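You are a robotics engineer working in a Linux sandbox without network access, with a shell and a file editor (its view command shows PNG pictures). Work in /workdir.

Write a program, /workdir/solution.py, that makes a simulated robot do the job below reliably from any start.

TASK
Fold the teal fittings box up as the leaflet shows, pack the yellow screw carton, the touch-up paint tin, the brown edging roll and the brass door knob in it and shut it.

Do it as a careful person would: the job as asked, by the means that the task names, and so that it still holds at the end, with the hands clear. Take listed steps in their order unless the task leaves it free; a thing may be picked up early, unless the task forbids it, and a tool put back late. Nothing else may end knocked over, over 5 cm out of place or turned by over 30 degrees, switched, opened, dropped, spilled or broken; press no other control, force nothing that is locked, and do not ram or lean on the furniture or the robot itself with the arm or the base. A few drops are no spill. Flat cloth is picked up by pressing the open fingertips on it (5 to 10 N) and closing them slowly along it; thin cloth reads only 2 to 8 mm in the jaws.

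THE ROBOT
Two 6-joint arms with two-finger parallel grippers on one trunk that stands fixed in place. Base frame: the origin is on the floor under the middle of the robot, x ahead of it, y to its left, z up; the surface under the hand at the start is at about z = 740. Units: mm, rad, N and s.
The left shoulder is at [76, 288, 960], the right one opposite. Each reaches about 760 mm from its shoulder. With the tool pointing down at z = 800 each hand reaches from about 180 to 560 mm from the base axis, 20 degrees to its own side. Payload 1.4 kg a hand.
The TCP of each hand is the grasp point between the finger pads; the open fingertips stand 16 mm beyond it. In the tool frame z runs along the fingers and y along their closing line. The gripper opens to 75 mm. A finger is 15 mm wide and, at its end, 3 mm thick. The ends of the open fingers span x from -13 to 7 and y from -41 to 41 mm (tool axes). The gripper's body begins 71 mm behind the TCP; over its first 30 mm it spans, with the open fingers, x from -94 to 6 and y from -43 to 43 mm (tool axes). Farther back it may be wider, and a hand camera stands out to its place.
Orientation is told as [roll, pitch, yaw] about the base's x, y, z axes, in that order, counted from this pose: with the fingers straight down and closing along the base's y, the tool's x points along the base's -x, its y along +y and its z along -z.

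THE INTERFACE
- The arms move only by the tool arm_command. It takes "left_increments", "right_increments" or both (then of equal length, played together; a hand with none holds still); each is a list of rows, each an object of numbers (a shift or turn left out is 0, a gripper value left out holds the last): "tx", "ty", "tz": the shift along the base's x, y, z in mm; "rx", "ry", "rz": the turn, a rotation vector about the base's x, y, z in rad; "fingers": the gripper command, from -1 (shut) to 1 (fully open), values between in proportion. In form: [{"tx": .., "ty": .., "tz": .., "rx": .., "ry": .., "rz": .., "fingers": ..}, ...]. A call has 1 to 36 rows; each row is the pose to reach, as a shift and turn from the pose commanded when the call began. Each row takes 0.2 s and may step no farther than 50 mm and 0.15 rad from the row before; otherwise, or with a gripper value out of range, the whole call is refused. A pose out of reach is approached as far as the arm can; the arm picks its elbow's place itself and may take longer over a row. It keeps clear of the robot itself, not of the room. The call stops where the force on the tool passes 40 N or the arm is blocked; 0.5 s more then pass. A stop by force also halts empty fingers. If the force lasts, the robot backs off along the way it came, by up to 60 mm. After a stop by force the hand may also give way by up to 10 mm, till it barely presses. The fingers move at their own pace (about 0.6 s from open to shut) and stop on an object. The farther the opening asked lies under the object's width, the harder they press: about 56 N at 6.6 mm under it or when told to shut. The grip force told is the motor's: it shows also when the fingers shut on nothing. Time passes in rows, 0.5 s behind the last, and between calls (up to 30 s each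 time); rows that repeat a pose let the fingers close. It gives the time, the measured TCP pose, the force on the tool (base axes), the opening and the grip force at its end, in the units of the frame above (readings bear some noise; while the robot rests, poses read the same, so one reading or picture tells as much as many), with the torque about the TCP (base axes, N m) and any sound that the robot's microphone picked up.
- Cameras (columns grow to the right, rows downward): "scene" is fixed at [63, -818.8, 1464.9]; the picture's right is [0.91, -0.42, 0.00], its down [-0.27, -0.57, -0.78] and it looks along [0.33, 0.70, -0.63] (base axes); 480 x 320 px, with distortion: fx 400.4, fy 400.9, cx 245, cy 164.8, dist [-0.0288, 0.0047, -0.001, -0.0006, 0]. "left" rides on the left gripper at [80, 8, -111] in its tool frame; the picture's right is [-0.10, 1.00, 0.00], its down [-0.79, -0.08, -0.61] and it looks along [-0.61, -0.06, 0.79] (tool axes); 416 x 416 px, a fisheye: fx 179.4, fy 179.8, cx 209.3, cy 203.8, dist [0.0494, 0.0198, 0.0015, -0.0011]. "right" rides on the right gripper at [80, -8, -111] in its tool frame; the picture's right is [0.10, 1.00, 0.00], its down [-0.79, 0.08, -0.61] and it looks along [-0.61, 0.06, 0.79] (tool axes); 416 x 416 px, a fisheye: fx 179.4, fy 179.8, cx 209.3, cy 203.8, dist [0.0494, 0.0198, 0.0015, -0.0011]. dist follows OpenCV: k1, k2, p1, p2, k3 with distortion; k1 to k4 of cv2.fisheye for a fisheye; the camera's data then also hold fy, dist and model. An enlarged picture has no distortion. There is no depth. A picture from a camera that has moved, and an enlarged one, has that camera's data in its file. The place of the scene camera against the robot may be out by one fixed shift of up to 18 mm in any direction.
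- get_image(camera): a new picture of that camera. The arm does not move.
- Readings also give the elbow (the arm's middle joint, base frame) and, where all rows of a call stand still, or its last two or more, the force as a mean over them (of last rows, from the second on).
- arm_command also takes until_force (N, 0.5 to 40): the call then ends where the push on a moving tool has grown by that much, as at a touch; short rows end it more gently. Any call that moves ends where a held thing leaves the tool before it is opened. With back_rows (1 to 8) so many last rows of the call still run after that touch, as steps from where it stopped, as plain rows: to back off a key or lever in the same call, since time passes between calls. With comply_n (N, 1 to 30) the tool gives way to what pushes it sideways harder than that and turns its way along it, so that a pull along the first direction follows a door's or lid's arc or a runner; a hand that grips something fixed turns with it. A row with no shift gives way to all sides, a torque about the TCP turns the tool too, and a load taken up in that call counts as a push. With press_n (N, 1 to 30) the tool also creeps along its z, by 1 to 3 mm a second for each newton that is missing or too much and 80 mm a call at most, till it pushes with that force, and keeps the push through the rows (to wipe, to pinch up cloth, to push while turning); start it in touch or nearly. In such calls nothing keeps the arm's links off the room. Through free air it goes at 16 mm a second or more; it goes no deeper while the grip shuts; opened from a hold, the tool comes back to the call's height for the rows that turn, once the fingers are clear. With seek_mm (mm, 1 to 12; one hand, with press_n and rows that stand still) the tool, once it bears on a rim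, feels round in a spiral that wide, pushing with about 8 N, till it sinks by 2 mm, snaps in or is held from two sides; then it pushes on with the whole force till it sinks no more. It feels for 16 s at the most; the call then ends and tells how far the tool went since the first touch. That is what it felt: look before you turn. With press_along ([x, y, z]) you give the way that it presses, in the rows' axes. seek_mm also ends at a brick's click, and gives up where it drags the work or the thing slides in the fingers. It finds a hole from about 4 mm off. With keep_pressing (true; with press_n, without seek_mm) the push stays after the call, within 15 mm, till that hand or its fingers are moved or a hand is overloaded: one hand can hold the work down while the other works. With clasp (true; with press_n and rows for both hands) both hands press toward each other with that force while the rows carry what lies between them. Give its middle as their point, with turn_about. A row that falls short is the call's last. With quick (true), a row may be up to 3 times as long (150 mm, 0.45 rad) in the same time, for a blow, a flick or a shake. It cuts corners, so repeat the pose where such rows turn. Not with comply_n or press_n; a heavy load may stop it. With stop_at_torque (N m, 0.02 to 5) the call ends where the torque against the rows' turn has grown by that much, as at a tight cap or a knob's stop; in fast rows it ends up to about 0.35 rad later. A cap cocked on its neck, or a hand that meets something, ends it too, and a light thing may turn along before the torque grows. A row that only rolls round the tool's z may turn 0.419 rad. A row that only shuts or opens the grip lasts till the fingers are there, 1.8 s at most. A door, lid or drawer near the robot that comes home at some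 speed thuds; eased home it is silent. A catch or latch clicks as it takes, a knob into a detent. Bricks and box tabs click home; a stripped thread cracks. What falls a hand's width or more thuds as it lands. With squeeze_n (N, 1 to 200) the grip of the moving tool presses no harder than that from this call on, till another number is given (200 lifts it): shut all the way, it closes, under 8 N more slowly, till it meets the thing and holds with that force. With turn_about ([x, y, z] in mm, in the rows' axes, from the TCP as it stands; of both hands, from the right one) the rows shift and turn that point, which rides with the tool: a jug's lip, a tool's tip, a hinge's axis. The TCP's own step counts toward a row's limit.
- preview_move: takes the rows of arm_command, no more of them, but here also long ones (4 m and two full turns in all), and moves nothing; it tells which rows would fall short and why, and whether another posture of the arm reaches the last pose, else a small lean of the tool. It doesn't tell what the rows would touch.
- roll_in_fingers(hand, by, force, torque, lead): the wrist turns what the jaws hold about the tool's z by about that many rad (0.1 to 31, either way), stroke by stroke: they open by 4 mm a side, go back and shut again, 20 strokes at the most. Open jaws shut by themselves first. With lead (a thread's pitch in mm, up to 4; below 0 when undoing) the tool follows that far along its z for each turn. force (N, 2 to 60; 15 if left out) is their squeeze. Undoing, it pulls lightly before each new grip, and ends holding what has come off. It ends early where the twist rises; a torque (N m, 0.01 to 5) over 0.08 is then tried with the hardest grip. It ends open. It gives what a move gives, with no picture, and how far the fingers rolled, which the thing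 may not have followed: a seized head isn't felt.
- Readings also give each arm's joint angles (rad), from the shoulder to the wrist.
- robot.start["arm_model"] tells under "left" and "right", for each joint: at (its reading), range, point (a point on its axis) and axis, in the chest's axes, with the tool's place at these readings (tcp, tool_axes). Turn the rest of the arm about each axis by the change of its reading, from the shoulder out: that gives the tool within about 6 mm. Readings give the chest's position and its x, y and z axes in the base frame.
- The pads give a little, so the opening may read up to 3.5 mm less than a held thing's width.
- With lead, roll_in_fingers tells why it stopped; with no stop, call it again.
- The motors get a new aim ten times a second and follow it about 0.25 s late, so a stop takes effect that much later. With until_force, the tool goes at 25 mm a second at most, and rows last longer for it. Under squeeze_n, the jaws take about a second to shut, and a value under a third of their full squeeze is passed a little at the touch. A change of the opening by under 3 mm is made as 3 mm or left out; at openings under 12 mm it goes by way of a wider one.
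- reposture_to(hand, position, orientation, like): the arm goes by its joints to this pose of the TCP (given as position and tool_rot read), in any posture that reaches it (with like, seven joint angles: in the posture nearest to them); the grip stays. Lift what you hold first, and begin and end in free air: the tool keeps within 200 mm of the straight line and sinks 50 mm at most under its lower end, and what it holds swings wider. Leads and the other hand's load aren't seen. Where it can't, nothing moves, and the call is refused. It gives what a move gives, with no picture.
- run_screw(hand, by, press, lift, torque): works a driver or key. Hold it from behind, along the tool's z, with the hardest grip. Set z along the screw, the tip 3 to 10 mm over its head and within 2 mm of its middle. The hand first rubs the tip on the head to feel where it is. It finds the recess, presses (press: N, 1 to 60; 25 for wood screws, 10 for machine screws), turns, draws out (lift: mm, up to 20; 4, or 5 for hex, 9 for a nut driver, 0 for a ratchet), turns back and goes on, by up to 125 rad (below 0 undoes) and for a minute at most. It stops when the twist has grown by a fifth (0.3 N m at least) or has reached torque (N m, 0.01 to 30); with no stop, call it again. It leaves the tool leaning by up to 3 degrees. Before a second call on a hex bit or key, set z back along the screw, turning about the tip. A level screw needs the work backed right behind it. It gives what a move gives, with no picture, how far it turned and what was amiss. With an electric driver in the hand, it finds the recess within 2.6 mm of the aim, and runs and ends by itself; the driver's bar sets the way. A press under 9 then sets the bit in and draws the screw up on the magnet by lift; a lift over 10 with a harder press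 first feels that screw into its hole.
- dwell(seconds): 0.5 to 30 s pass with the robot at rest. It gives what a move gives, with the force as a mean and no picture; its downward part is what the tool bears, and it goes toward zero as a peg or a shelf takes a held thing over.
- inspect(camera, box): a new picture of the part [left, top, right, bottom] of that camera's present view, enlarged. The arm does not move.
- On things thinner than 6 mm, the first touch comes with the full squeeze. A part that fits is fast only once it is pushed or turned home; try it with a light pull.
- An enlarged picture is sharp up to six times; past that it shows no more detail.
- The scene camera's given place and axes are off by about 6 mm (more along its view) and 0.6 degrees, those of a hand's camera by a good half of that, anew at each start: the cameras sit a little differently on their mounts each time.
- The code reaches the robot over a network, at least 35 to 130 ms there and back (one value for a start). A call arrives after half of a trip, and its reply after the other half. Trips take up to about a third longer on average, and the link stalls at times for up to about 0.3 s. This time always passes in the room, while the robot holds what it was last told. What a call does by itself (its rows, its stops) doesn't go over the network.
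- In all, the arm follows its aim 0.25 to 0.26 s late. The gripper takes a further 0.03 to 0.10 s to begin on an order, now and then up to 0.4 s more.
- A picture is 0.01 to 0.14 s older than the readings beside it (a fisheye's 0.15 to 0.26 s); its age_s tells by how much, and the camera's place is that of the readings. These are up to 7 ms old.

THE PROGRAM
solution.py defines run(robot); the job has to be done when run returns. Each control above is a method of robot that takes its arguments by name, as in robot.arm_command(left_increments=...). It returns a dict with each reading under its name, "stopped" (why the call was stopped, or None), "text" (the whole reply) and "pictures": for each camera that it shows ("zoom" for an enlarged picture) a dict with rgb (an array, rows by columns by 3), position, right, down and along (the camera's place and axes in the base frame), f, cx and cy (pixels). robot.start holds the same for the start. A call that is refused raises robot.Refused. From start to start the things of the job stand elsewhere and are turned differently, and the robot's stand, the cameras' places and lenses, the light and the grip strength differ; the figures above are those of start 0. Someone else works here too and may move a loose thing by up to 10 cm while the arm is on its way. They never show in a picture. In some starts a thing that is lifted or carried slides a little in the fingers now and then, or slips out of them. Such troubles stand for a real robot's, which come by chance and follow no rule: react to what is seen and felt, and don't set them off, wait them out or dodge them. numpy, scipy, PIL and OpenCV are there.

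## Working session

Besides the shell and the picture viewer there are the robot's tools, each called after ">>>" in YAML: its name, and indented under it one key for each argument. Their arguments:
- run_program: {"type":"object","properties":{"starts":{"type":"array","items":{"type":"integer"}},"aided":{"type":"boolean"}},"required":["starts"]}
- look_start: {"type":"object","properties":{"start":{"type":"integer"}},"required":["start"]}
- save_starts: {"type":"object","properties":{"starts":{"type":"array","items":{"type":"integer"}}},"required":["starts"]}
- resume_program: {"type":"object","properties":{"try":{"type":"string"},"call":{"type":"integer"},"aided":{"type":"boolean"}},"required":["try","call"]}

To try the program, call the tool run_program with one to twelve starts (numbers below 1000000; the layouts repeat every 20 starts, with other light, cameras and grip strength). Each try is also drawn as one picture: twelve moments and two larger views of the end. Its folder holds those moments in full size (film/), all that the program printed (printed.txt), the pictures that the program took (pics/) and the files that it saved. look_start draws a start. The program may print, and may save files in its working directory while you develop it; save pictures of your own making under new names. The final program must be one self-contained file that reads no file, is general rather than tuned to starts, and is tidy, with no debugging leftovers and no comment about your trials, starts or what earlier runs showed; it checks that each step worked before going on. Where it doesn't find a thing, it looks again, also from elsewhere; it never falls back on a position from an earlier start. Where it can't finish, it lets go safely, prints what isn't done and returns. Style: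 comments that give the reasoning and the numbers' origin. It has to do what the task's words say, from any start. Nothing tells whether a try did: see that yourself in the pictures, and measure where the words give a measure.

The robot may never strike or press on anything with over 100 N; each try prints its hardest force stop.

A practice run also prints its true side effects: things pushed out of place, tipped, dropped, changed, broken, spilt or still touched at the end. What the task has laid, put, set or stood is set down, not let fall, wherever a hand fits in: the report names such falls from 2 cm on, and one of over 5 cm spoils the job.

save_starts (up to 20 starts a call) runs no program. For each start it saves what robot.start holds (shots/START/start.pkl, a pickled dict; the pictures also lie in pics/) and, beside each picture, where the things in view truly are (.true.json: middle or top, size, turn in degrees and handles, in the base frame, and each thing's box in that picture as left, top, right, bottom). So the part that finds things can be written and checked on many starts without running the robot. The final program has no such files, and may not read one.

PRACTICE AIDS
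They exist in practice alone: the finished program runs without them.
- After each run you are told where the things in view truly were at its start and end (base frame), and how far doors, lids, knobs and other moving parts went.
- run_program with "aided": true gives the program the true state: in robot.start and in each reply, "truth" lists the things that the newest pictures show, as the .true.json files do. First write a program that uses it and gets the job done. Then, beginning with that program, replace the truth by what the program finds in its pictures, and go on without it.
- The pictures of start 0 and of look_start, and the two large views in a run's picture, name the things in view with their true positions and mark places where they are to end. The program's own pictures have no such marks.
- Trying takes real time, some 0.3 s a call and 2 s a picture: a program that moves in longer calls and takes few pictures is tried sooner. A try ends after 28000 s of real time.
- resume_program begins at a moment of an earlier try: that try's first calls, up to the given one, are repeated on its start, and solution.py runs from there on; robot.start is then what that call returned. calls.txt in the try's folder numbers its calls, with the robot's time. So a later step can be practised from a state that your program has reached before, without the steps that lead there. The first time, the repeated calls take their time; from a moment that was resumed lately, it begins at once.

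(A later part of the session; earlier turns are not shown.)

```bash
cd /workdir; cat src/p7_moves.py
```

```text
# ---------------------------------------------------------------- the moves, in the box's frame

# A crease keeps about 0.64 (fold - 12) degrees of a fold that is held for 10 s, so square takes a fold of 146.
OVERFOLD, HOLD_SECONDS, SQUARE = 146, 10, 86
WING_SECONDS = 25                           # a wing under 83 degrees would land on the side; the longer hold adds 3
DONE_FROM = 79                              # the next panels push a crease the rest of the way
KNOCKED_BELOW = 82.5                        # the back wall jams under an ear that is more open, and a wing on its side
RAISED_FROM = 13                            # of the back wall and the lid together: a finger gets under the lid's edge
FLIPS = (1, -1)


def across_crease(flip, tilt):
    """Fingers down and closing across a crease; flip says which way along it they face."""
    return pointing(90 - 90 * flip, tilt)


def face_grip(part, angles, angle, radius, flip, tilt, along=0):
    """The fingers on both faces of a panel folded by an angle, coming from its free edge, leaning by tilt."""
    return (crease_frame(part, angles) @ rot(0, angle) @ shift(along, radius, 0) @ rot(0, -90)
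            @ across_crease(flip, tilt))


# A flat panel can't be gripped.  One finger presses on its neighbour, the other stands on the table
# beyond its edge; squeezing and rolling about the first lifts that edge.
LYING_BELOW = 3.5


def prise_pose(part, flip, tilt, roll, gap):
    inner_finger = shift(0, PANELS[part].length - 68, CARD / 2 + 4 * sind(tilt))
    return PANELS[part].hinge @ inner_finger @ rot(0, roll) @ shift(0, gap / 2, 0) @ across_crease(flip, tilt)


def prise_options(part, angles):
    card, choices = card_points(angles), []
    for flip, tilt in itertools.product(FLIPS, (0, 4, 8, 15, 22)):
        poses = [prise_pose(part, flip, tilt, roll, 75) for roll in (0, 26)]
        # Leaning more than 8 degrees, the finger is apt to slip off an edge that lies on the table.
        cost = abs(tilt - 5) / (2 if angles[part] < LYING_BELOW else 4)
        choices += options(BOTH, poses + [raised(poses[0], 50)], 75, card, cost, (flip, tilt))
    return choices


# Lower than 50 degrees the hand would lie on the table, so a low panel is taken at that slope, by a
# finger slid under its edge as deep as the table allows, and is then folded only far enough for a deep grip.
LOWEST_GRIP, PRISE_BELOW, SHALLOW_BELOW, GRIP_GAP = 50, 13, 35, 26


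def resting(angles):
    """Till the back wall is raised, the table keeps it and the lid flatter than the pictures can tell."""
    return angles if sum(map(angles.get, BACK)) >= RAISED_FROM else {**angles, **dict.fromkeys(BACK, 0)}


def fold_plan(part, angles, flip, tilt, along):
    """The grip's radius, the poses of the way in, and the angles to grip at, fold to and let go at."""
    angle = angles[part]
    length, slope = PANELS[part].length, max(angle, LOWEST_GRIP)
    # A finger that scrapes the table jams, so part of the room under the edge is left free.
    depth = min(22, (0.7 * length * sind(angle) - 2) / sind(slope) - 5 * sind(tilt))
    shallow = angle < SHALLOW_BELOW
    edge = shift(along, length * cosd(angle), length * sind(angle))
    entry = (edge @ rot(0, slope) @ shift(0, -depth, shallow * (GRIP_GAP / 2 - 3)) @ rot(0, -90)
             @ across_crease(flip, tilt))
    if shallow:
        offsets = [(0, 14, 30), (0, 14, 0), (0, 0, 0)]
    else:
        offsets = np.outer([depth + 25, depth + 8, 0], [0, cosd(slope), sind(slope)])
    way_in = crease_frame(part, resting(angles)) @ shift(*np.transpose(offsets)) @ entry
    return length - depth, way_in, (slope, 95, 55) if shallow else (slope, OVERFOLD, 88)


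def fold_options(part, angles):
    card, choices = card_points(angles, moved_by([part])), []
    for flip, tilt, along in itertools.product(FLIPS, (0, 15, 25, 32, 38, 44), (0, -16, 16)):
        radius, way_in, (start, top, end) = fold_plan(part, angles, flip, tilt, along)
        *folding, last = face_grip(part, resting(angles), [*sweep(start, top, 25), end], radius, flip, tilt, along)
        poses = [way_in[0], *folding, backed(last, 60)]
        # A shallow grip holds less card the more it leans.
        cost = tilt / 6 + max(tilt - 38, 0) if angles[part] < SHALLOW_BELOW else tilt / 25
        choices += options(BOTH, poses, GRIP_GAP, card, cost + abs(along) / 8, (flip, tilt, along))
    return choices


def panel_options(part, angles):
    return (prise_options if angles[part] < PRISE_BELOW else fold_options)(part, angles)


def handle(part, angles, flip, tilt):
    """A raised side is the box's handle.  It stays as the grip leaves it, and has to lean out for the wing to pass."""
    angle = 87 if angles[part] > 70 else max(angles[part], LOWEST_GRIP)
    off_the_lid = -40 * PANELS[part].hinge[0, 0] * (angles['back wall'] > 60)
    return face_grip(part, FLAT, angle, 25.5, flip, tilt, off_the_lid)


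def handle_options(parts, angles, sides=BOTH):
    choices = []
    for part, flip, tilt in itertools.product(parts, FLIPS, (-15, 0, 15, 30)):
        grip = handle(part, angles, flip, tilt)
        choices += options(sides, [grip, backed(grip, 45)], 40, card_points(angles, moved_by([part])),
                           abs(tilt - 10) / 8, (part, grip))
    return choices


def ear_grip(part, angles, angle, flip, tilt):
    """An ear is gripped from above, 38 mm out, so that the hand turns about an upright axis."""
    return face_grip(part, angles, angle, 38, flip, tilt)


def ear_options(part, angles, side):
    card, choices = card_points(angles, [part]), []
    upward = np.sign(crease_frame(part, angles)[2, 0])
    # Where the wrist can't turn all the way, the grip starts ahead by a lead and pulls the ear into line.
    for flip, lean, lead in itertools.product(FLIPS, (-20, -10, 0, 10, 20), (0, 15, 30)):
        tilt, start = lean - 90 * flip * upward, max(angles[part], lead)
        poses = ear_grip(part, angles, np.linspace(start, OVERFOLD, 6), flip, tilt)
        choices += options([side], [backed(poses[0], 45), *poses, backed(poses[3], 60)], 30, card,
                           (abs(lean) + lead) / 10, (flip, tilt, start))
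    return choices


# The front wall, its top and the inner wall curl up together.  The tray is tipped to lift their free edge for a grip.
TIPPED = shift(76.5, 0, 1) @ rot(1, 9) @ shift(-76.5, 0, 0)
# Their angles when gripped, when held in the fold and when let go.
CURL_START, CURL_TOP, CURL_END = np.array([(17, 11, 23), (60, 11, 25), (31, 2, 10)])
CURL_GAP = 40


def front_angles(numbers):
    return dict(zip(FRONT, np.transpose(numbers)))


def curl_grip(numbers, flip, tilt):
    angles = front_angles(numbers)
    return face_grip('inner wall', angles, angles['inner wall'], 26, flip, tilt, along=-20)


def curl_entry(angles, flip, tilt):
    """From afar, with the fingers on either side of the lifted edge, and with the lower finger touching it."""
    edge = apply(TIPPED @ panel_frame('inner wall', angles), [-178.7, -20, CARD / 2])
    pose = make_pose(curl_grip(CURL_START, flip, tilt)[:3, :3], edge)
    slope = CURL_START.sum()
    inward, upward = np.array([cosd(slope), 0, -sind(slope)]), np.array([sind(slope), 0, cosd(slope)])
    return [shift(*depth * inward + rise * upward) @ pose
            for depth, rise in ((-25, 4), (22, 4), (22, CURL_GAP / 2 - 2))]


def curl_options(angles):
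    card, choices = card_points(angles, FRONT), []
    for flip, tilt in itertools.product(FLIPS, (0, 10, 20, 30)):
        poses = [*curl_entry(angles, flip, tilt), *curl_grip([CURL_START, CURL_TOP], flip, tilt),
                 backed(curl_grip(CURL_END, flip, tilt), 30)]
        choices += options([RIGHT], poses, CURL_GAP, card, tilt / 5, (flip, tilt))
    return choices


# How the three creases share a growing turn when the inner wall is pushed from outside.
ROLL = np.array([(60, 12, 21), (86, 19, 30), (90, 26, 43), (90, 30, 55)])
ROLLING_V, ROLLING_TILT = -66, 20
OVERLAP = 14                                # a finger does not slide on card, so it keeps its first leverage
PINCH_HEIGHT = 24
BASE_PRESS = shift(35, 25, CARD) @ pointing(-30, 8, -24)
WALL_PRESS = shift(-70.5, 68, 54) @ pointing(-10, -2, -14)     # the tips' long side lies across the wall


def rolling_way(numbers):
    """One finger pushes the inner wall up and over, by its edge and then its face; the other comes to lie outside."""
    wall, total = panel_frame('inner wall', front_angles(numbers)), sum(numbers)
    edge, to_crease, inward = apply(wall, [-178.7, ROLLING_V, CARD / 2]), wall[:3, 0], wall[:3, 2]
    hand = pointing(90, ROLLING_TILT, -np.interp(total, [60, 170], [20, 0]))
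    along_fingers, toward_lid = hand[:3, 2], -hand[:3, 1]
    finger = edge + (OVERLAP * along_fingers - 4 * toward_lid if total < 80 else OVERLAP * to_crease - 3.5 * inward)
    gap = min(np.interp(total, [150, 175], [0, 50]), max(finger[0] + 76.5 + 13, 0))
    return shift(*finger - toward_lid * gap / 2) @ hand, gap, inward * np.interp(total, [16, 130, 170], [0.8, 2.5, 5])


def rolling_ways(angles):
    if angles['wall top'] + angles['inner wall'] > 85:
        return [hooking_way(angle) for angle in sweep(angles['front wall'], 90, 8)]
    start = np.minimum([angles[part] for part in FRONT], ROLL[-2])
    stations = np.vstack([start, np.maximum(ROLL, start)])
    return [rolling_way(numbers) for a, b in zip(stations, stations[1:])
            for numbers in np.linspace(a, b, int((b - a).sum() / 8) + 1, endpoint=False)] + [rolling_way(ROLL[-1])]


def hooking_way(angle):
    """Once the inner wall is bent right over, the outer finger swings the front wall up by its top corner."""
    hand = pointing(90, ROLLING_TILT, -np.interp(angle, [65, 90], [30, 8]))
    corner = apply(panel_frame('front wall', {'front wall': angle}), [-124.6, ROLLING_V, 0])
    inward = np.array([sind(angle), 0, cosd(angle)])
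    return shift(*corner + 10 * hand[:3, 2] - 20 * hand[:3, 1]) @ hand, 40, 3.5 * inward


def straddle(height, gap):
    """The fingers on either side of both walls; the outer one stays off the front wall till they close."""
    outer = np.interp(gap, [24, 37, 47], [-1.5, -8, -12])
    return shift(-76.5 + outer + gap / 2, ROLLING_V, height) @ pointing(90, ROLLING_TILT)


def straddling_gap(height):
    """Any wider, the inner wall would swing back up; any narrower, the fingers would stick on the walls."""
    return np.interp(height, [24, 44], [37, 47])


# The angles of the back wall and the lid when held in the fold and when let go.
BACK_TOP, BACK_END = np.array([(75, 0), (35, 0)])


def back_start(angles):
    return np.array([angles[part] for part in BACK])


def back_grip(angles, numbers, flip, tilt):
    """The left wing is the handle.  It is held a little beyond its own angle, so that the pull does not open it."""
    return face_grip('left wing', {**angles, **dict(zip(BACK, np.transpose(numbers)))}, angles['left wing'] + 10,
                     20, flip, tilt)


def back_options(angles):
    card, choices = card_points(angles, moved_by(BACK)), []
    for flip, tilt in itertools.product(FLIPS, (-30, -20, -10, 0, 10, 20, 30)):
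        poses = back_grip(angles, np.linspace(back_start(angles), BACK_TOP, 4), flip, tilt)
        choices += options([LEFT], [backed(poses[0], 45), *poses], 30, card, abs(tilt) / 10, (flip, tilt))
    return choices


GRIP_HEIGHT = 9                             # of the fingertips over a thing's underside
PACKING_TILT = 20
Grip = namedtuple('Grip', 'pose width')


def pick_options(thing, card, packing):
    """In the thing's own frame.  For packing there is one lean, and the carton is taken across its width."""
    walls = card[card[:, 2] > GRIP_HEIGHT]
    if len(thing.near.half) == 1:
        ways = [(heading, thing.width) for heading in range(0, 360, 20)]
    else:
        ways = [(heading, 2 * thing.near.half[heading % 180 == 0]) for heading in range(0, 360, 180 if packing else 90)]
    choices = []
    for (heading, width), tilt in itertools.product(ways, [PACKING_TILT] if packing else (20, 10, 30, 0, 38, -12, -24)):
        pose = shift(0, 0, GRIP_HEIGHT) @ pointing(heading, tilt)
        gap = min(width + 24, 75)
        cramped = 8 - norm(apply(pose, hand_centres(gap)[:FINGER_BALLS])[:, None] - walls).min(initial=8)
        choices += options(BOTH, [pose, raised(pose, 65)], gap, card,
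                           abs(tilt - 15) / 5 + (width - thing.width) / 2 + 5 * cramped, Grip(pose, width))
    return choices


def slot_options(thing, angles, side):
    """The left pair is gripped along the box and the right pair across it: there the fingers have room."""
    card, choices = card_points(angles), []
    for heading in (-90, 90) if thing.slot[1] > 0 else (0, 180):
        grip = shift(*thing.slot, CARD + 0.5 + GRIP_HEIGHT) @ pointing(heading, PACKING_TILT)
        choices += options([side], [grip, raised(grip, 62)], thing.width + 9, card, 0, grip)
    return choices


PUSH_V, FLAP_V = 40, -50
BENT_FROM = 28                              # a lid with more set than this gives way sooner than the back wall
TUCKED_FROM = 168                           # the turn of the lid at which the flap's edge is below the wall's top
SHUT_FROM = 177.8                           # a flush lid is seen at 178 to 179, as its edge sinks out of sight


def lid_push(total, start):
    """Shut fingers push the lid up by its far edge and down by its face; the back wall takes most of the turn first.

    A lid that has been bent before is pushed next to its crease, till the wall stands."""
    turned = total - sum(map(start.get, BACK))
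    wall = min(88 + 2 * np.clip((total - 140) / 15, 0, 1), start['back wall'] + 0.85 * turned)
    lid = panel_frame('lid', {'back wall': wall, 'lid': total - wall})
    if start['lid'] > BENT_FROM:
        hand = pointing(-90, 15, -np.clip(130 - total, 8, 45))
        wall_stands = min(total - turned + (88 - start['back wall']) / 0.85, 144)
        place = np.interp(total, [wall_stands, 150], [145, 215])
    else:
        hand = pointing(-90, np.interp(total, [15, 95], [38, 15]), -np.interp(total, [15, 95, 170], [35, 5, 8]))
        if total <= 90:
            return shift(*apply(lid, [269, PUSH_V, 0]) + 20 * hand[:3, 2] + 4.5 * hand[:3, 1]) @ hand
        place = np.interp(total, [90, 150], [248, 215])
    return shift(*apply(lid, [place, PUSH_V, 0]) + 3 * sind(total) * hand[:3, 1]) @ hand


LID_PRESS = lid_push(180, FLAT)


def flap_push(u, z):
    return shift(u, FLAP_V, z) @ pointing(90, 0, -35)


# Bending the lid takes more force than the table's friction holds.
BACKSTOP = shift(0, 40, 0) @ flap_push(-81, 35)


def one_option(side, poses, gap=0):
    return [Option(side, np.array(poses), gap, AMPLE, 0, None)]


# Where the box (x, y, yaw) leaves the arms most room on a clear table, for each part of the work.
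SIDES_PLACE, FRONT_PLACE, LID_PLACE, CLOSING_PLACE = (380, 0, 0), (430, 30, 38), (290, -120, 45), (385, -10, 45)
EARS_PLACE = {LEFT: (415, 0, 13), RIGHT: (415, 0, -13)}
PLACE_STEPS = np.array(list(itertools.product(np.arange(-30, 91, 15), np.arange(-90, 121, 30),
                                              np.arange(-30, 31, 7.5))))


def locking_needs():
    rolling = [rolling_way(numbers)[0] for numbers in (CURL_END, *ROLL[1::2])] + [straddle(PINCH_HEIGHT, 10)]
    return [one_option(RIGHT, rolling, 30), one_option(LEFT, [BASE_PRESS, WALL_PRESS, raised(WALL_PRESS, 40)])]


def shutting_needs(angles):
    start = angles['back wall'] + angles['lid']
    return [one_option(LEFT, [lid_push(total, angles) for total in np.linspace(start, 180, 6)]),
            one_option(RIGHT, [BACKSTOP, flap_push(-95, 76), flap_push(-60, 62)])]
```

```bash
cd /workdir; ls runs/085_start230/pics | grep png | tr '\n' ' '; echo; cut -c1-170 runs/085_start230/calls.txt | sed -n 1,5p; wc -l runs/085_start230/calls.txt; cat dev/off.py; cat dev/ends.py; ls runs/085_start231/pics | grep png | tail -40 | tr '\n' ' '
```

```text
000_left.png 000_right.png 000_scene.png 007_left.png 010_left.png 014_left.png 018_left.png 022_left.png 027_right.png 030_right.png 034_right.png 038_right.png 042_right.png 047_left.png 050_left.png 054_left.png 057_left.png 061_left.png 065_left.png 070_right.png 074_right.png 077_right.png 081_right.png 085_right.png 089_right.png 092_zoom.png 094_left.png 095_right.png 096_zoom.png 100_left.png 113_left.png 117_left.png 127_left.png 132_right.png 145_right.png 148_right.png 159_right.png 162_right.png 170_left.png 171_right.png 172_zoom.png 176_right.png 186_left.png 187_right.png 188_zoom.png 191_right.png 201_left.png 202_right.png 203_zoom.png 207_left.png 216_left.png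 217_right.png 218_zoom.png 222_left.png 232_left.png 233_right.png 234_zoom.png 238_left.png 248_left.png 249_right.png 250_zoom.png 254_right.png 255_left.png 256_zoom.png 262_left.png 263_right.png 264_zoom.png 267_left.png 276_left.png 277_right.png 278_zoom.png 282_left.png 291_left.png 292_right.png 293_zoom.png 298_left.png 304_left.png 305_right.png 306_zoom.png 309_right.png 318_left.png 319_right.png 320_zoom.png 323_right.png 332_left.png 333_right.png 334_zoom.png 339_right.png 347_left.png 352_left.png 353_right.png 354_zoom.png 358_left.png 363_right.png 374_left.png 375_right.png 376_zoom.png 382_zoom.png 384_left.png 387_left.png 390_right.png 393_right.png 396_zoom.png 398_left.png 401_left.png 404_right.png 407_right.png 409_zoom.png 411_left.png 414_left.png 418_right.png 421_right.png 423_zoom.png 425_left.png 428_left.png 431_right.png 434_right.png 436_zoom.png 439_left.png 442_left.png 445_right.png 448_right.png 450_zoom.png 452_left.png 455_left.png 458_right.png 462_right.png 
1 0.8 s reposture_to
2 1.6 s reposture_to
3 4.3 s arm_command
4 6.1 s arm_command
5 7.2 s dwell
414 runs/085_start230/calls.txt
"""views of an unaided run, rebuilt from its saved pictures"""
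sys_argv=__import__('sys').argv; __import__('sys').argv=['x']
exec(open('/workdir/dev/tv.py').read())
from PIL import Image
class Off:
    def __init__(s,run):
        s.dir=f'/workdir/runs/{run}/pics'; st=pickle.load(open(f'/workdir/shots/{run.split("start")[1]}/start.pkl','rb'))
        s.gains={c:white_balance(p) for c,p in st['pictures'].items()}; s.on={}
        for side in (1,-1):
            a=Arm(side); a.read(st); s.on[side]=View(st['pictures'][a.name],s.gains[a.name],a).on_tip
        s.names=sorted(os.path.basename(f)[:-4] for f in glob.glob(s.dir+'/*.png'))
    def view(s,n):
        name=[x for x in s.names if int(x[:3])==n][0]; cam=name[4:]
        p=json.load(open(f'{s.dir}/{name}.json')); p['rgb']=np.array(Image.open(f'{s.dir}/{name}.png').convert('RGB')); a=None
        if cam in('left','right'):
            a=Arm(1 if cam=='left' else -1)
            R=Rotation.from_matrix(np.c_[p['right'],p['down'],p['along']]).as_matrix()
            a.joints=solve(a.side,make_pose(R,p['position'])@np.linalg.inv(s.on[a.side]))
        v=View(p,s.gains[cam.replace('zoom','scene')],a); v.n=n; return v
    def numbers(s): return [int(x[:3]) for x in s.names]
    def calibrate(s):
        V=[s.view(n) for n in s.numbers()[3:30]]; E=Eyes({k:Arm(k) for k in(1,-1)})
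        z=[i for i,v in enumerate(V) if v.side is None][0]; V,scene=V[:z],V[z]
        k=[i for i in range(1,len(V)) if V[i].side==1 and V[i-1].side==-1][0]; high=V[:k]
        E.aim(high); E.expect_place(E.search(high,np.arange(-180,180,6)),35)
        for v in high: E.admit([v]); E.fit([v],WIDE_REACHES)
        for side in(1,-1):
            for v in V[k:]:
                if v.side==side: E.admit([v]); E.fit([v])
            E.fit_mount([v for v in V if v.side==side])
        E.admit([scene]+high); E.fit([scene],WIDE_REACHES); return E
def spy(E,V,slack,loose=NONE_LOOSE):
    got={}; ag=Eyes.agrees
    def f(views):
        got['box']=E.box; got['tally']=[v.outline_tally(E.box).tolist() for v in views]; got['state']=E.state.copy(); return ag(E,views)
    E.agrees=f; got['ok']=E.track(V,slack,loose)
    for v in V: v.correct(got['state'])
    return got
"""python3 dev/ends.py 080 out.png: per run the last picture over the open box (after the 4th put) and the end views"""
import sys,glob,os
from PIL import Image, ImageDraw
runs=sorted(glob.glob(f'/workdir/runs/{sys.argv[1]}_*'))
if len(sys.argv)>3: runs=[r for r in runs if r[-3:] in sys.argv[3:]]
S=260
W=Image.new('RGB',(2*(3*S),S*((len(runs)+1)//2)),'white')
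for i,r in enumerate(runs):
    names=sorted(os.path.basename(f)[:-4] for f in glob.glob(r+'/pics/*.png'))
    seq=[n[4:] for n in names]
    k=max(j for j in range(len(seq)-5) if seq[j:j+5]==['right','right','right','right','left'] or seq[j:j+5]==['right','right','right','left','right'] )
    k=k+3 if seq[k+3]=='right' else k+2
    a=Image.open(f'{r}/pics/{names[k]}.png').crop((100,40,380,320)).resize((S,S))
    b=Image.open(f'{r}/pics/{names[-1]}.png'); b.thumbnail((S,S))
    f=Image.open(sorted(glob.glob(r+'/film/*'))[-1]); c=f.crop((120,0,520,400)).resize((S,S))
    x,y=(i%2)*3*S,(i//2)*S
    W.paste(a,(x,y)); W.paste(b,(x+S,y)); W.paste(c,(x+2*S,y)); ImageDraw.Draw(W).text((x+4,y+4),r[-3:]+' '+names[k],fill='red')
W.save(sys.argv[2])
811_left.png 812_right.png 813_zoom.png 817_left.png 825_zoom.png 827_left.png 830_left.png 833_right.png 836_right.png 840_right.png 845_left.png 853_left.png 854_right.png 855_zoom.png 861_left.png 869_left.png 875_left.png 878_left.png 884_left.png 889_left.png 893_right.png 901_right.png 905_right.png 908_right.png 915_right.png 920_right.png 923_right.png 932_left.png 933_right.png 935_zoom.png 939_left.png 944_left.png 945_right.png 946_zoom.png 951_right.png 956_left.png 960_right.png 978_left.png 979_right.png 980_zoom.png 
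```

```bash
cd /workdir; cat src/p4_eyes.py
```

```text
# ---------------------------------------------------------------- seeing

# The filter's state: the box's place, its creases, then per arm 21 joint errors and
# the camera's mount (shift, turn), and last the scene camera's mount.
PLACE, ANGLES = slice(0, 3), slice(3, 3 + len(CREASES))
ERRORS = {LEFT: slice(17, 38), RIGHT: slice(38, 59)}
MOUNT = {LEFT: slice(59, 65), RIGHT: slice(65, 71), None: slice(71, 77)}
LEFTOVER = 0.003                            # rad a joint that no model of the arm explains
ARM_GUESS = [0] * 6 + [-0.002, -0.001, -0.001, -0.0015, 0, -0.0005] + [0.002, 0.0075, 0.007] + [0] * 6
ARM_DOUBT = [0.04] * 6 + [0.002] * 6 + [0.002, 0.004, 0.005] + [LEFTOVER] * 6
WOOD = np.array([130, 103, 85])             # the table's colour in neutral light
# Warmth is red against green and blue: the card reads about -0.3, wood 0.14 and the grey robot 0.
TEAL_BELOW, WOOD_ABOVE = -0.17, 0.07
FINGER_RED = 50                             # the black fingers, warm in the table's glow, show less red; wood more
FINGER_CORNER = (5, 39.6, 0)                # of the open fingers, as the hand's camera sees them


def warmth_of(rgb):
    red, rest = rgb[..., 0], rgb[..., 1:].mean(-1)
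    return (red - rest) / (red + rest + 30)


def white_balance(picture):
    """Gains that undo a camera's colour cast; most of what is warm in a picture is the table."""
    rgb = cv2.blur(np.asarray(picture['rgb'], np.float32), (5, 5))
    wood = rgb[(warmth_of(rgb) > 0.06) & (rgb[..., 0] > 70)]
    return (WOOD / np.median(wood, 0) if len(wood) > 1000 else np.ones(3)).astype(np.float32)


class View:
    """A picture, with what is needed to correct its camera's pose."""

    def __init__(self, picture, gains, arm=None):
        self.side = arm and arm.side
        self.rgb = np.asarray(picture['rgb'], np.float32) * gains
        self.teal = self.rgb[..., 1:].mean(-1) - self.rgb[..., 0]
        self.warmth = warmth_of(cv2.GaussianBlur(self.rgb, (0, 0), 0.7))
        self.focal = np.array([picture['f'], picture.get('fy', picture['f'])])
        self.middle = np.array([picture['cx'], picture['cy']]) - 0.5     # pixel 0 has its middle at 0.5
        self.lens = picture['dist'] if picture.get('model') == 'fisheye' else None
        axes = Rotation.from_matrix(np.c_[picture['right'], picture['down'], picture['along']]).as_matrix()
        self.given = self.pose = make_pose(axes, picture['position'])
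        if arm:
            self.joints, self.terms = arm.joints, arm.error_terms(arm.joints)
            self.on_tip = np.linalg.inv(chain(arm.side, arm.joints)[0]) @ self.given

    def correct(self, state):
        mount = state[MOUNT[self.side]]
        pose = self.given
        if self.side:
            tip, self.pivots, self.axes = chain(self.side, self.joints + self.terms @ state[ERRORS[self.side]])
            pose = tip @ self.on_tip
        self.pose = pose @ make_pose(Rotation.from_rotvec(mount[3:]).as_matrix(), mount[:3])
        self.eye = self.pose[:3, 3]

    def bend(self, angle):
        return angle * np.polyval([*self.lens[::-1], 1], angle ** 2)

    def project(self, points, pose=None):
        pose = self.pose if pose is None else pose
        local = (points - pose[:3, 3]) @ pose[:3, :3]
        if self.lens is None:
            scale = 1 / np.maximum(local[..., 2], 1e-3)
        else:
            off_axis = norm(local[..., :2]) + 1e-9
            scale = self.bend(np.minimum(np.arctan2(off_axis, local[..., 2]), 1.6)) / off_axis
        return self.middle + self.focal * local[..., :2] * scale[..., None]

    def sample(self, image, points, pose=None):
        pixels = self.project(points, pose)
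        return map_coordinates(image, [pixels[..., 1], pixels[..., 0]], order=1)

    def in_sight(self, points):
        """Within the lens's circle, and not behind the hand's own gripper."""
        x, y = np.moveaxis((self.project(points) - self.middle) / self.focal, -1, 0)
        return (np.hypot(x, y) < 1.12) & ((y < -0.15) | (abs(x) > 0.75) | ((y < 0.3) & (abs(x) < 0.17)))

    def verdicts(self):
        """Rays through every third pixel that shows card (+1) or wood (-1)."""
        verdict = card_or_wood(self.warmth[::3, ::3])
        rows, columns = np.nonzero(verdict)
        flat = (np.c_[columns, rows] * 3 - self.middle) / self.focal
        if self.lens is not None:
            angles = np.linspace(0, 1.5, 60)
            flat = unit(flat) * np.tan(np.interp(norm(flat), self.bend(angles), angles))[:, None]
        return np.c_[flat, np.ones(len(flat))] @ self.pose[:3, :3].T, verdict[rows, columns]

    def camera_slopes(self, points, across):
        """How far each point seems to move along its direction, per unit of each state that moves the camera."""
        slopes = np.zeros((len(points), MOUNT[None].stop))
        slopes[:, MOUNT[self.side]] = -np.c_[across @ self.pose[:3, :3],
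                                             np.cross(points - self.eye, across) @ self.pose[:3, :3]]
        if self.side:
            slopes[:, ERRORS[self.side]] = -turn_slopes(points, across, self.pivots, self.axes) @ self.terms
        return slopes

    def expect_edges(self, shape):
        """The edges that should show: outlines against the table, and cut edges against more card."""
        frames = shape.frames[EDGE_OWNER, :3, :3]
        outward, face = np.einsum('nij,nj->ni', frames, EDGE_NORMAL), frames[:, :, 2]
        points = shape.edges()
        rays = points - self.eye
        pixel = norm(rays) / self.focal[0]
        across = unit(np.cross(rays, np.cross(outward, face)))
        cut_width = CARD * -(unit(rays) * outward).sum(1) * EDGE_CUT
        margin = across * np.maximum(2.5 * pixel, 3)[:, None]
        in_front, before, behind = (shape.depth(self.eye, rays + k * margin) for k in (0, -1, 1))
        visible = in_front > 1 - 6 / norm(rays)
        outline = visible & (np.isfinite(before) != np.isfinite(behind))
        line = visible & np.isfinite(before + behind) & (cut_width > np.maximum(0.8 * pixel, 1.5))
        across[np.isfinite(behind)] *= -1
        # A cut edge is tan like the table, so an outline just beside one, as on a wall seen edge-on, is no use.
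        apart = (unit(rays[visible & (cut_width > 0)]) - unit(rays[outline, None])) * norm(rays[outline])[:, None, None]
        aside = abs(np.einsum('nmk,nk->nm', apart, across[outline]))
        outline[outline] = ~((aside > 1.5) & (aside < 14) & (norm(apart) < np.hypot(aside, 4))).any(1)
        # The tan core of a cut edge shows from 0.4 mm above the card's middle; else the near face bounds the teal.
        nearer = np.sign((rays * face).sum(1)) * np.where(cut_width > 0, 0.4 * outline, CARD / 2)
        points = points - face * nearer[:, None]
        keep = outline | line
        return points[keep], across[keep], pixel[keep], line[keep], EDGE_OWNER[keep]

    def find_edges(self, shape, covariance, reach, ignored=()):
        """Slopes, offsets (mm) and their doubts for the edges found within reach (mm) of where they should be."""
        points, across, pixel, line, owner = self.expect_edges(shape)
        slopes = self.camera_slopes(points, across)
        hinges = np.array([shape.frames[PARTS.index(part)] @ PANELS[part].hinge for part in CREASES])
        slopes[:, :2] = across[:, :2]
        slopes[:, 2:3] = np.radians(turn_slopes(points, across, shape.pose[None, :3, 3], shape.pose[None, :3, 2]))
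        slopes[:, ANGLES] = np.radians(turn_slopes(points, across, hinges[:, :3, 3], hinges[:, :3, 0])) * CARRIES[owner]
        limit = np.minimum(reach, 3 * np.sqrt(((slopes @ covariance) * slopes).sum(1))) / pixel + 1.5
        steps = np.arange(-np.ceil(limit.max(initial=1)) - 3, np.ceil(limit.max(initial=1)) + 3.1, 0.5)
        tracks = points[:, None] + across[:, None] * (pixel[:, None] * steps)[..., None]
        teal, warmth = self.sample(self.teal, tracks), self.sample(self.warmth, tracks)
        card_before, card_behind = warmth[:, :-12] < TEAL_BELOW, warmth[:, 12:] < TEAL_BELOW
        outline_score = (teal[:, 4:-8] - teal[:, 8:-4]) * (card_before & (warmth[:, 12:] > WOOD_ABOVE))
        line_score = (np.minimum(warmth[:, 6:-6] - warmth[:, :-12], warmth[:, 6:-6] - warmth[:, 12:]) * 200
                      * (card_before & card_behind))
        score = np.where(line[:, None], line_score, outline_score)
        score = score * (score > 12) * np.clip(1 - (steps[6:-6] / limit[:, None]) ** 4, 0, 1)
        best, index = score.argmax(1), np.arange(len(score))
        window = best[:, None] + np.arange(1, 12)
        fall, rise = teal[index[:, None], window], warmth[index[:, None], window]
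        high, low = fall[:, :2].mean(1), fall[:, -2:].mean(1)
        rise = np.maximum(rise - rise[:, [0, -1]].max(1)[:, None], 0) + 1e-6
        fine = np.where(line, rise @ np.arange(-5, 6) / rise.sum(1),
                        np.clip((fall.mean(1) - low) / np.maximum(high - low, 1), 0, 1) * 11 - 5.5) / 2
        found = (score[index, best] > 0) & ~np.isin(owner, [PARTS.index(part) for part in ignored])
        return slopes[found], ((steps[best + 6] + fine) * pixel)[found], np.hypot(0.8 * pixel, 1.0)[found]

    def outline_tally(self, shape):
        """How many points of the outline the picture bears out, and how many it belies."""
        points, across, pixel, line, _ = self.expect_edges(shape)
        margin = across * (2.5 * pixel + 2)[:, None]
        inside, outside = (card_or_wood(self.sample(self.warmth, (points + k * margin)[~line])) for k in (-1, 1))
        behind_finger = self.sample(self.rgb[..., 0], (points - margin)[~line]) < FINGER_RED
        return np.array([(inside - outside == 2).sum(), ((inside < 0) & ~behind_finger | (outside > 0)).sum()])


def card_or_wood(warmth):
    return (warmth < TEAL_BELOW).astype(np.float32) - (warmth > WOOD_ABOVE)


def turn_slopes(points, across, pivots, axes):
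    """How far points move along their directions per rad of turn about each axis."""
    return np.einsum('njk,jk->nj', np.cross(points[:, None] - pivots, across[:, None]), axes)


def ground(xs, ys, height):
    return np.stack(np.broadcast_arrays(xs[None], ys[:, None], TABLE + height), -1)


CELL = 4                                    # mm, of all maps of the table
MAP_X, MAP_Y = np.arange(100, 900, CELL), np.arange(-700, 700, CELL)


# Creases that may be anywhere, and sets of angles to try for them.
Loose = namedtuple('Loose', 'creases choices')
NONE_LOOSE = Loose([], [()])


class Eyes:
    """The Kalman filter."""

    def __init__(self, arms):
        self.arms = arms
        self.rigid = set(LID_FLAPS)         # creases that nothing is going to move
        self.state = np.array([400, 0, 0] + [0] * len(CREASES) + ARM_GUESS * 2 + [0] * 18, float)
        self.covariance = np.diag(np.square([30, 30, 5] + [0.2] * len(CREASES) + ARM_DOUBT * 2
                                            + ([3] * 3 + [0.005] * 3) * 2 + [12] * 3 + [0.01] * 3))
        self.publish()

    def publish(self):
        self.box = Shape(self.state[PLACE], zip(CREASES, self.state[ANGLES]))
        for side, arm in self.arms.items():
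            arm.errors = self.state[ERRORS[side]].copy()

    def forget(self, index, value, doubt):
        self.covariance[index, :] = self.covariance[:, index] = 0
        self.state[index], self.covariance[index, index] = value, doubt ** 2

    def expect(self, part, angle, doubt):
        self.forget(ANGLES.start + CREASES.index(part), angle, doubt)
        self.rigid.discard(part)
        self.publish()

    def expect_place(self, place, doubt):
        for index, value in enumerate(place):
            self.forget(index, value, doubt if index < 2 else doubt / 3)
        self.publish()

    def admit(self, views):
        """A hand in a new pose has new leftover errors."""
        for view in views:
            if view.side:
                for index in range(ERRORS[view.side].stop - 6, ERRORS[view.side].stop):
                    self.forget(index, 0, LEFTOVER)
        self.aim(views)

    def aim(self, views):
        self.publish()
        for view in views:
            view.correct(self.state)

    def fit(self, views, reaches=(25, 12, 6, 3), ignored=()):
        """The filter's update, iterated while the search for edges narrows and outliers lose weight."""
        prior, prior_weight = self.state.copy(), np.linalg.inv(self.covariance)
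        for reach in reaches:
            slopes, offsets, doubts = map(np.concatenate, zip(
                *[view.find_edges(self.box, self.covariance, reach, ignored) for view in views]))
            step = np.zeros(len(prior))
            for _ in range(6):
                weights = 1 / (1 + ((offsets - slopes @ step) / np.maximum(doubts, reach / 4)) ** 2) / doubts ** 2
                weight = prior_weight + slopes.T @ (slopes * weights[:, None])
                step = np.linalg.solve(weight, slopes.T @ (weights * offsets) - prior_weight @ (self.state - prior))
            self.state += step
            self.aim(views)
        self.covariance = np.linalg.inv(weight)

    def guesses(self, loose, most=1000):
        """The parts that stay, those that hang on the loose creases, and the box for some choices of their angles."""
        moving = moved_by(loose.creases)
        return [part for part in PARTS if part not in moving], moving, [
            Shape(self.box.place, {**self.box.angles, **dict(zip(loose.creases, np.atleast_1d(angles)))})
            for angles in loose.choices[::1 + len(loose.choices) // most]]

    def scan(self, views, loose):
        """Of the choices for the loose creases, take the one whose outline covers most card and least wood."""
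        fixed, moving, shapes = self.guesses(loose)
        # Where the outlines tell nothing, the expected angles win: a degree counts as 3 mm^2.
        scores = -3 * norm([[shape.angles[part] - self.box.angles[part] for part in loose.creases] for shape in shapes])
        for view in views:
            rays, verdicts = view.verdicts()
            free = np.isinf(self.box.depth(view.eye, rays, fixed))
            rays, verdicts = rays[free], verdicts[free]
            area = min(3 * norm(self.box.pose[:3, 3] - view.eye) / view.focal[0], 5) ** 2
            scores += [area * verdicts[np.isfinite(shape.depth(view.eye, rays, moving))].sum() for shape in shapes]
        for part in loose.creases:
            self.expect(part, shapes[scores.argmax()].angles[part], 5)

    def search(self, views, turns, loose=NONE_LOOSE):
        """Slide and turn the outline over the whole table, as each camera sees it; loose parts may hide its border."""
        x, y, yaw = self.box.place
        fixed, moving, shapes = self.guesses(loose, 12)
        around = np.arange(-90, 91) * CELL
        patch = ground(x + around, y + around, CARD).reshape(-1, 3)
        scores = np.zeros((len(turns), len(MAP_Y), len(MAP_X)))
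        for view in views:
            seen = card_or_wood(view.sample(view.warmth, ground(MAP_X, MAP_Y, CARD)))
            inside = np.isfinite(self.box.depth(view.eye, patch - view.eye, fixed)).reshape(181, 181)
            hidden = np.isfinite([shape.depth(view.eye, patch - view.eye, moving) for shape in shapes])
            border = cv2.dilate(inside.astype(np.uint8), np.ones((13, 13))) & ~hidden.any(0).reshape(181, 181)
            pattern = np.where(inside, 1, -border.astype(np.float32))
            for score, turn in zip(scores, turns):
                turned = cv2.warpAffine(pattern, cv2.getRotationMatrix2D((90, 90), -float(turn), 1), (181, 181))
                score += cv2.filter2D(seen, -1, turned, borderType=cv2.BORDER_CONSTANT)
        turn, row, column = np.unravel_index(scores.argmax(), scores.shape)
        return MAP_X[column], MAP_Y[row], yaw + turns[turn]

    def track(self, views, slack, loose=NONE_LOOSE):
        """Follow the box, which may have slid by some slack (mm); loose creases may be at any of their choices."""
        self.admit(views)
        before = self.state.copy(), self.covariance.copy()
        self.covariance[ANGLES, ANGLES] += np.diag([(slack / 6) ** 2 * (part not in self.rigid) for part in CREASES])
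        if loose.creases:
            self.expect_place(self.box.place, slack)
            self.fit(views, ignored=moved_by(loose.creases))
            self.scan(views, loose)
        self.expect_place(self.box.place, slack)
        self.fit(views)
        if self.agrees(views):
            return True
        self.state, self.covariance = before
        self.aim(views)
        return False

    def agrees(self, views):
        borne_out, belied = sum(view.outline_tally(self.box) for view in views)
        return borne_out >= 15 and belied < 0.12 * borne_out

    def fit_mount(self, views):
        """The open fingertips stand in every picture of a hand and show how its camera really sits."""
        view, offsets = views[0], np.arange(-12, 12, 0.25)
        for sign in (1, -1):
            corner = np.array(FINGER_CORNER) * [1, sign, 1]
            right = unit(np.cross(view.on_tip[:3, 1], corner - view.on_tip[:3, 3]))
            down = unit(np.cross(corner - view.on_tip[:3, 3], right))
            patch = corner + offsets[None, :, None] * right + offsets[:, None, None] * down
            # Only the finger is dark in all the pictures.
            light = np.percentile([v.sample(v.rgb.sum(-1), patch, v.on_tip) for v in views], 70, axis=0)
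            dark = light < (np.percentile(light[-30:], 10) + np.median(light[:15])) / 2
            top = np.argmax(dark.sum(1) >= 6)
            if not 0 < top < 80:
                continue
            seen = np.array([offsets[np.nonzero(dark[top:top + 10])[1]].mean(), offsets[top]])
            across, arm = np.array([right, down]), corner - view.on_tip[:3, 3]
            slopes, axes = np.zeros((2, len(self.state))), view.on_tip[:3, :3]
            slopes[:, MOUNT[view.side]] = -np.c_[across @ axes, np.cross(arm, across) @ axes]
            spread = slopes @ self.covariance @ slopes.T + 0.4 ** 2 * np.eye(2)
            gain = self.covariance @ slopes.T @ np.linalg.inv(spread)
            self.state += gain @ (seen - slopes @ self.state)
            self.covariance -= gain @ slopes @ self.covariance
        self.publish()
```

```bash
cd /workdir; cat src/p6_worker.py
```

```text
# ---------------------------------------------------------------- choosing a way

# One way to make a move: the hand, its key poses in the frame of the box or a thing, its opening, its
# clearance from the card, a handicap in mm of clearance, and what the move needs to know to go this way.
Option = namedtuple('Option', 'side poses gap free cost choice')
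BOTH = (LEFT, RIGHT)
ON_TABLE = table_pose(0, 0, 0)


def options(sides, poses, gap, card, cost, choice):
    """The same poses for each of these hands; the fingers may touch the card, the rest of the hand not."""
    poses = np.array(poses)
    free = gap_between(apply(poses, hand_centres(gap)[FINGER_BALLS:]), HAND[FINGER_BALLS:, 3], card, 0).min()
    return [Option(side, poses, gap, min(AMPLE, 2 * free + 8), cost, choice) for side in sides]


def card_points(angles, without=()):
    """The card in the box's own frame."""
    return Shape((0, 0, 0), angles).points(without) - [0, 0, TABLE]


def mirrored(side, x, y, z, heading, tilt, roll):
    """A pose given for the left hand, for either hand."""
    return shift(x, y * side, z) @ pointing(heading * side, tilt, roll * side)


def backed(pose, distance):
    return pose @ shift(0, 0, -distance)


def raised(pose, height):
    return shift(0, 0, height) @ pose


# ---------------------------------------------------------------- getting about and looking

# Out of the other arm's way, with the camera turned to the box.
REST = (310, 430, 860, 15, 0, -42)
# First the table from high up, then the blank from low down, in poses as varied as those of the work.
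HIGH_VIEWS = [(340, 230, 930, -20, 0, 0), (440, 150, 900, -70, 0, 0), (490, 260, 900, 0, 30, 0),
              (420, 260, 900, 85, 0, 0), (400, 420, 900, 10, 0, 0)]
LOW_VIEWS = [(420, 110, 820, 0, 20, -40), (490, 60, 830, -25, 35, 0), (430, 60, 820, 0, 25, 35),
             (380, 40, 820, -30, 0, 0), (420, 80, 820, 55, -15, 0), (340, 120, 820, -110, 0, 0)]
WIDE_REACHES = (50, 30, 18, 10, 5, 3)       # for the pictures of an arm whose errors aren't known yet


class Worker:
    """Moves about and looks, whatever the job."""

    def __init__(self, robot):
        self.motion = Motion(robot)
        self.arms = self.motion.arms
        self.eyes = Eyes(self.arms)
        self.room = Room(self.arms)
        self.gains = {camera: white_balance(picture) for camera, picture in robot.start['pictures'].items()}
        self.scene = View(robot.start['pictures']['scene'], self.gains['scene'])
        self.loose = NONE_LOOSE             # the creases that were worked on since the last look

    @property
    def box(self):
        return self.eyes.box

    def other(self, arm):
        return self.arms[-arm.side]

    def way(self, pose, gap=None, push=NO_PUSH):
        """A way-point given in the box's frame."""
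        return Way(self.box.pose @ pose, gap, self.box.pose[:3, :3] @ push)

    def ways(self, poses):
        return [self.way(pose) for pose in poses]

    def move(self, arm, ways, **pace):
        self.motion.move({arm: ways}, **pace)

    def rate(self, option, places, things=()):
        """The option's tightest margin, less its handicap, with its frame at each of these places."""
        poses = table_pose(*np.transpose(places))[:, None] @ option.poses
        return np.minimum(self.room.clearance(option.side, poses, option.gap, things).min(1), option.free) - option.cost

    def choose(self, choices, place=None, beside=None, things=None):
        """The best option here, and its rating; beside is the pose that the other hand has meanwhile."""
        place = self.box.place if place is None else place
        ratings = []
        for option in choices:
            rating = self.rate(option, [place], self.room.things if things is None else things)[0]
            if beside is not None:
                apart = gap_between(*balls(option.side, table_pose(*place) @ option.poses, option.gap)[:2],
                                    *balls(-option.side, beside, 10)[:2])
                rating = min(rating, apart.min() - ARMS_APART - option.cost)
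            ratings.append(rating)
        return choices[np.argmax(ratings)], max(ratings)

    def card(self):
        """Points on the card, wherever its loose creases may be."""
        fixed, _, shapes = self.eyes.guesses(self.loose, 12)
        return np.vstack([self.box.points()[::2]] + [shape.points(fixed)[::5] for shape in shapes])

    def route(self, arm, goal):
        """Up, across by the joints and down again, as low as the box, the room and the other arm allow."""
        start, other = arm.aim(), self.other(arm)
        others = balls(other.side, other.aim(), other.width)[:2]
        card, home = self.card(), np.array([330, 330 * arm.side])
        best = -np.inf, None
        for back, height in itertools.product((0, 50, 120), (815, 850, 890, 940, 1000)):
            ends = [make_pose(pose[:3, :3], [*(pose[:2, 3] + back * unit(home - pose[:2, 3])), max(pose[2, 3], height)])
                    for pose in (start, goal)]
            first, last = solve(arm.side, np.array(ends))
            across = chain(arm.side, np.linspace(first, last, int(abs(last - first).max() / 0.15) + 2))[0]
            poses = np.array([blend(start, ends[0], 0.6), *across, blend(goal, ends[1], 0.6)])
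            centres, radii, _ = balls(arm.side, poses, max(arm.gap, 40))
            # Near its two ends a path may be as close to the card as they are.
            leeway = np.maximum(0, 45 - np.minimum(*[norm(poses[:, :3, 3] - end[:3, 3]) for end in (start, goal)]))
            score = min(AMPLE, self.room.clearance(arm.side, poses, arm.gap, self.room.things).min(),
                        gap_between(centres, radii, *others).min() - 15,
                        (gap_between(centres, radii, card, 0) + leeway).min()) - height / 60 - back / 30
            if score > best[0]:
                best = score, across
        across = best[1]
        rows = np.cumsum([0] + [rows_between(*pair, 41, 7.3) for pair in zip(across, across[1:])])
        stations = np.interp(sweep(0, rows[-1], 1), rows, np.arange(len(rows)))
        return [blend(across[int(at)], across[int(np.ceil(at))], at % 1) for at in stations] + [goal]

    def travel(self, arm, goal, gap=None):
        arm.bias = np.zeros(6)
        up, *onward = self.route(arm, goal)
        self.move(arm, [Way(up)] + [Way(pose, gap) for pose in onward], step=43, turn=7.7, hold=1,
                  squeeze=None if gap is None else 200)
        if not arm.in_step:
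            self.motion.get_in_step(arm)

    def from_other(self, arm):
        """How far the arm is from the other one by their readings, and the direction that leads away."""
        (mine, radii, _), (others, _, _) = (balls(one.side, chain(one.side, one.joints)[0], one.width)
                                            for one in (arm, self.other(arm)))
        gaps = norm(mine[:, None] - others) - radii[:, None] - radii
        i, j = np.unravel_index(gaps.argmin(), gaps.shape)
        return gaps.min(), unit(mine[i] - others[j])

    def rest(self, arm):
        pose = mirrored(arm.side, *REST)
        if norm(arm.aim()[:3, 3] - pose[:3, 3]) > 20:
            self.travel(arm, pose, 75)

    def picture(self, arm):
        """A picture is up to 0.26 s older than the readings that place it, so the arm has to be still."""
        self.motion.come_to_rest()
        return View(self.motion.call('get_image', camera=arm.name)['pictures'][arm.name], self.gains[arm.name], arm)

    def scene_picture(self):
        """The scene camera's view of the box, enlarged."""
        self.scene.correct(self.eyes.state)
        pixels = self.scene.project(self.box.points())
        low, high = np.clip([pixels.min(0) - 25, pixels.max(0) + 25], 0, self.scene.rgb.shape[1::-1]).astype(int)
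        reply = self.motion.call('inspect', camera='scene', box=[*low.tolist(), *high.tolist()])
        return View(reply['pictures']['zoom'], self.gains['scene'])

    def tour(self, arm, poses):
        """Pictures from those of these poses that are clear of the room."""
        for numbers in poses:
            pose = mirrored(arm.side, *numbers)
            if self.room.clearance(arm.side, pose, 75) > 0:
                self.travel(arm, pose, 75)
                yield self.picture(arm)
        self.rest(arm)

    def survey(self):
        """Find the blank, learn the errors of the arms and cameras from it, and map the table."""
        for arm in self.arms.values():
            self.motion.get_in_step(arm)
        self.rest(self.arms[RIGHT])
        high = [view for arm in self.arms.values() for view in self.tour(arm, HIGH_VIEWS)]
        self.eyes.aim(high)
        self.eyes.expect_place(self.eyes.search(high, np.arange(-180, 180, 6)), 35)
        for view in high:
            self.eyes.admit([view])
            self.eyes.fit([view], WIDE_REACHES)
        self.eyes.admit(high)
        self.room.chart(high, self.box)
        for arm in self.arms.values():
            views = [view for view in high if view.side == arm.side]
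            for view in self.tour(arm, LOW_VIEWS):
                views.append(view)
                self.eyes.admit([view])
                self.eyes.fit([view])
            self.eyes.fit_mount(views)
        scene = [self.scene_picture()]
        self.eyes.admit(scene + high)
        self.eyes.fit(scene, WIDE_REACHES)
        self.look()
        self.room.charted = True
        return high

    def look(self, slack=8):
        """See where the box and its loose creases are, from where the hands stand."""
        views = [self.picture(arm) for arm in self.arms.values()] + [self.scene_picture()]
        if not self.eyes.track(views, slack, self.loose):
            raise Trouble('the box does not look as expected')
        self.loose = NONE_LOOSE

    def glance(self, arm):
        """A picture from where the hand is corrects the moves that follow; in doubt the other cameras are asked too."""
        views = [self.picture(arm)]
        if not (self.eyes.track(views, 3)
                or self.eyes.track(views + [self.picture(self.other(arm)), self.scene_picture()], 3)):
            raise Trouble('the box has moved')

    def hover(self, arm, pose, gap):
        self.travel(arm, self.box.pose @ pose, gap)
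        self.glance(arm)

    def view_pose(self, arm, target):
        """A clear pose with the camera 25 cm from a point, looking at it aslant."""
        heading = np.degrees(np.arctan2(target[1] - FOOT * arm.side, target[0] - 60))
        card, choices = self.card() - [0, 0, TABLE], []
        for turn, tilt, distance in itertools.product((0, -30, 30), (25, 40, 10), (130, 180, 230)):
            pose = shift(*target - [0, 0, TABLE]) @ pointing(heading + turn, tilt) @ shift(-80, 0, -distance)
            choices += options([arm.side], [pose, backed(pose, -70)], 75, card, len(choices) / 4, pose)
        return ON_TABLE @ self.choose(choices, (0, 0, 0), self.other(arm).aim())[0].choice

    def find_box(self):
        """Look from both sides, and search the whole table if the box is not about where it was."""
        views = [self.scene_picture()]
        for arm in self.arms.values():
            views.append(self.picture(arm))
            self.travel(arm, self.view_pose(arm, apply(self.box.pose, [50, 0, 20])), 75)
            views.append(self.picture(arm))
            self.rest(arm)
        for _ in range(4):
            if self.eyes.track(views, 10, self.loose):
                self.loose = NONE_LOOSE
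                return
            self.eyes.expect_place(self.eyes.search(views, np.arange(-60, 61, 5), self.loose), 10)
        raise Trouble('the box is not to be found')
```

>>> save_starts:
  starts: [230]

```text
shots/230: start.pkl, pics/000_scene.true.json, pics/000_right.true.json, pics/000_left.true.json
```

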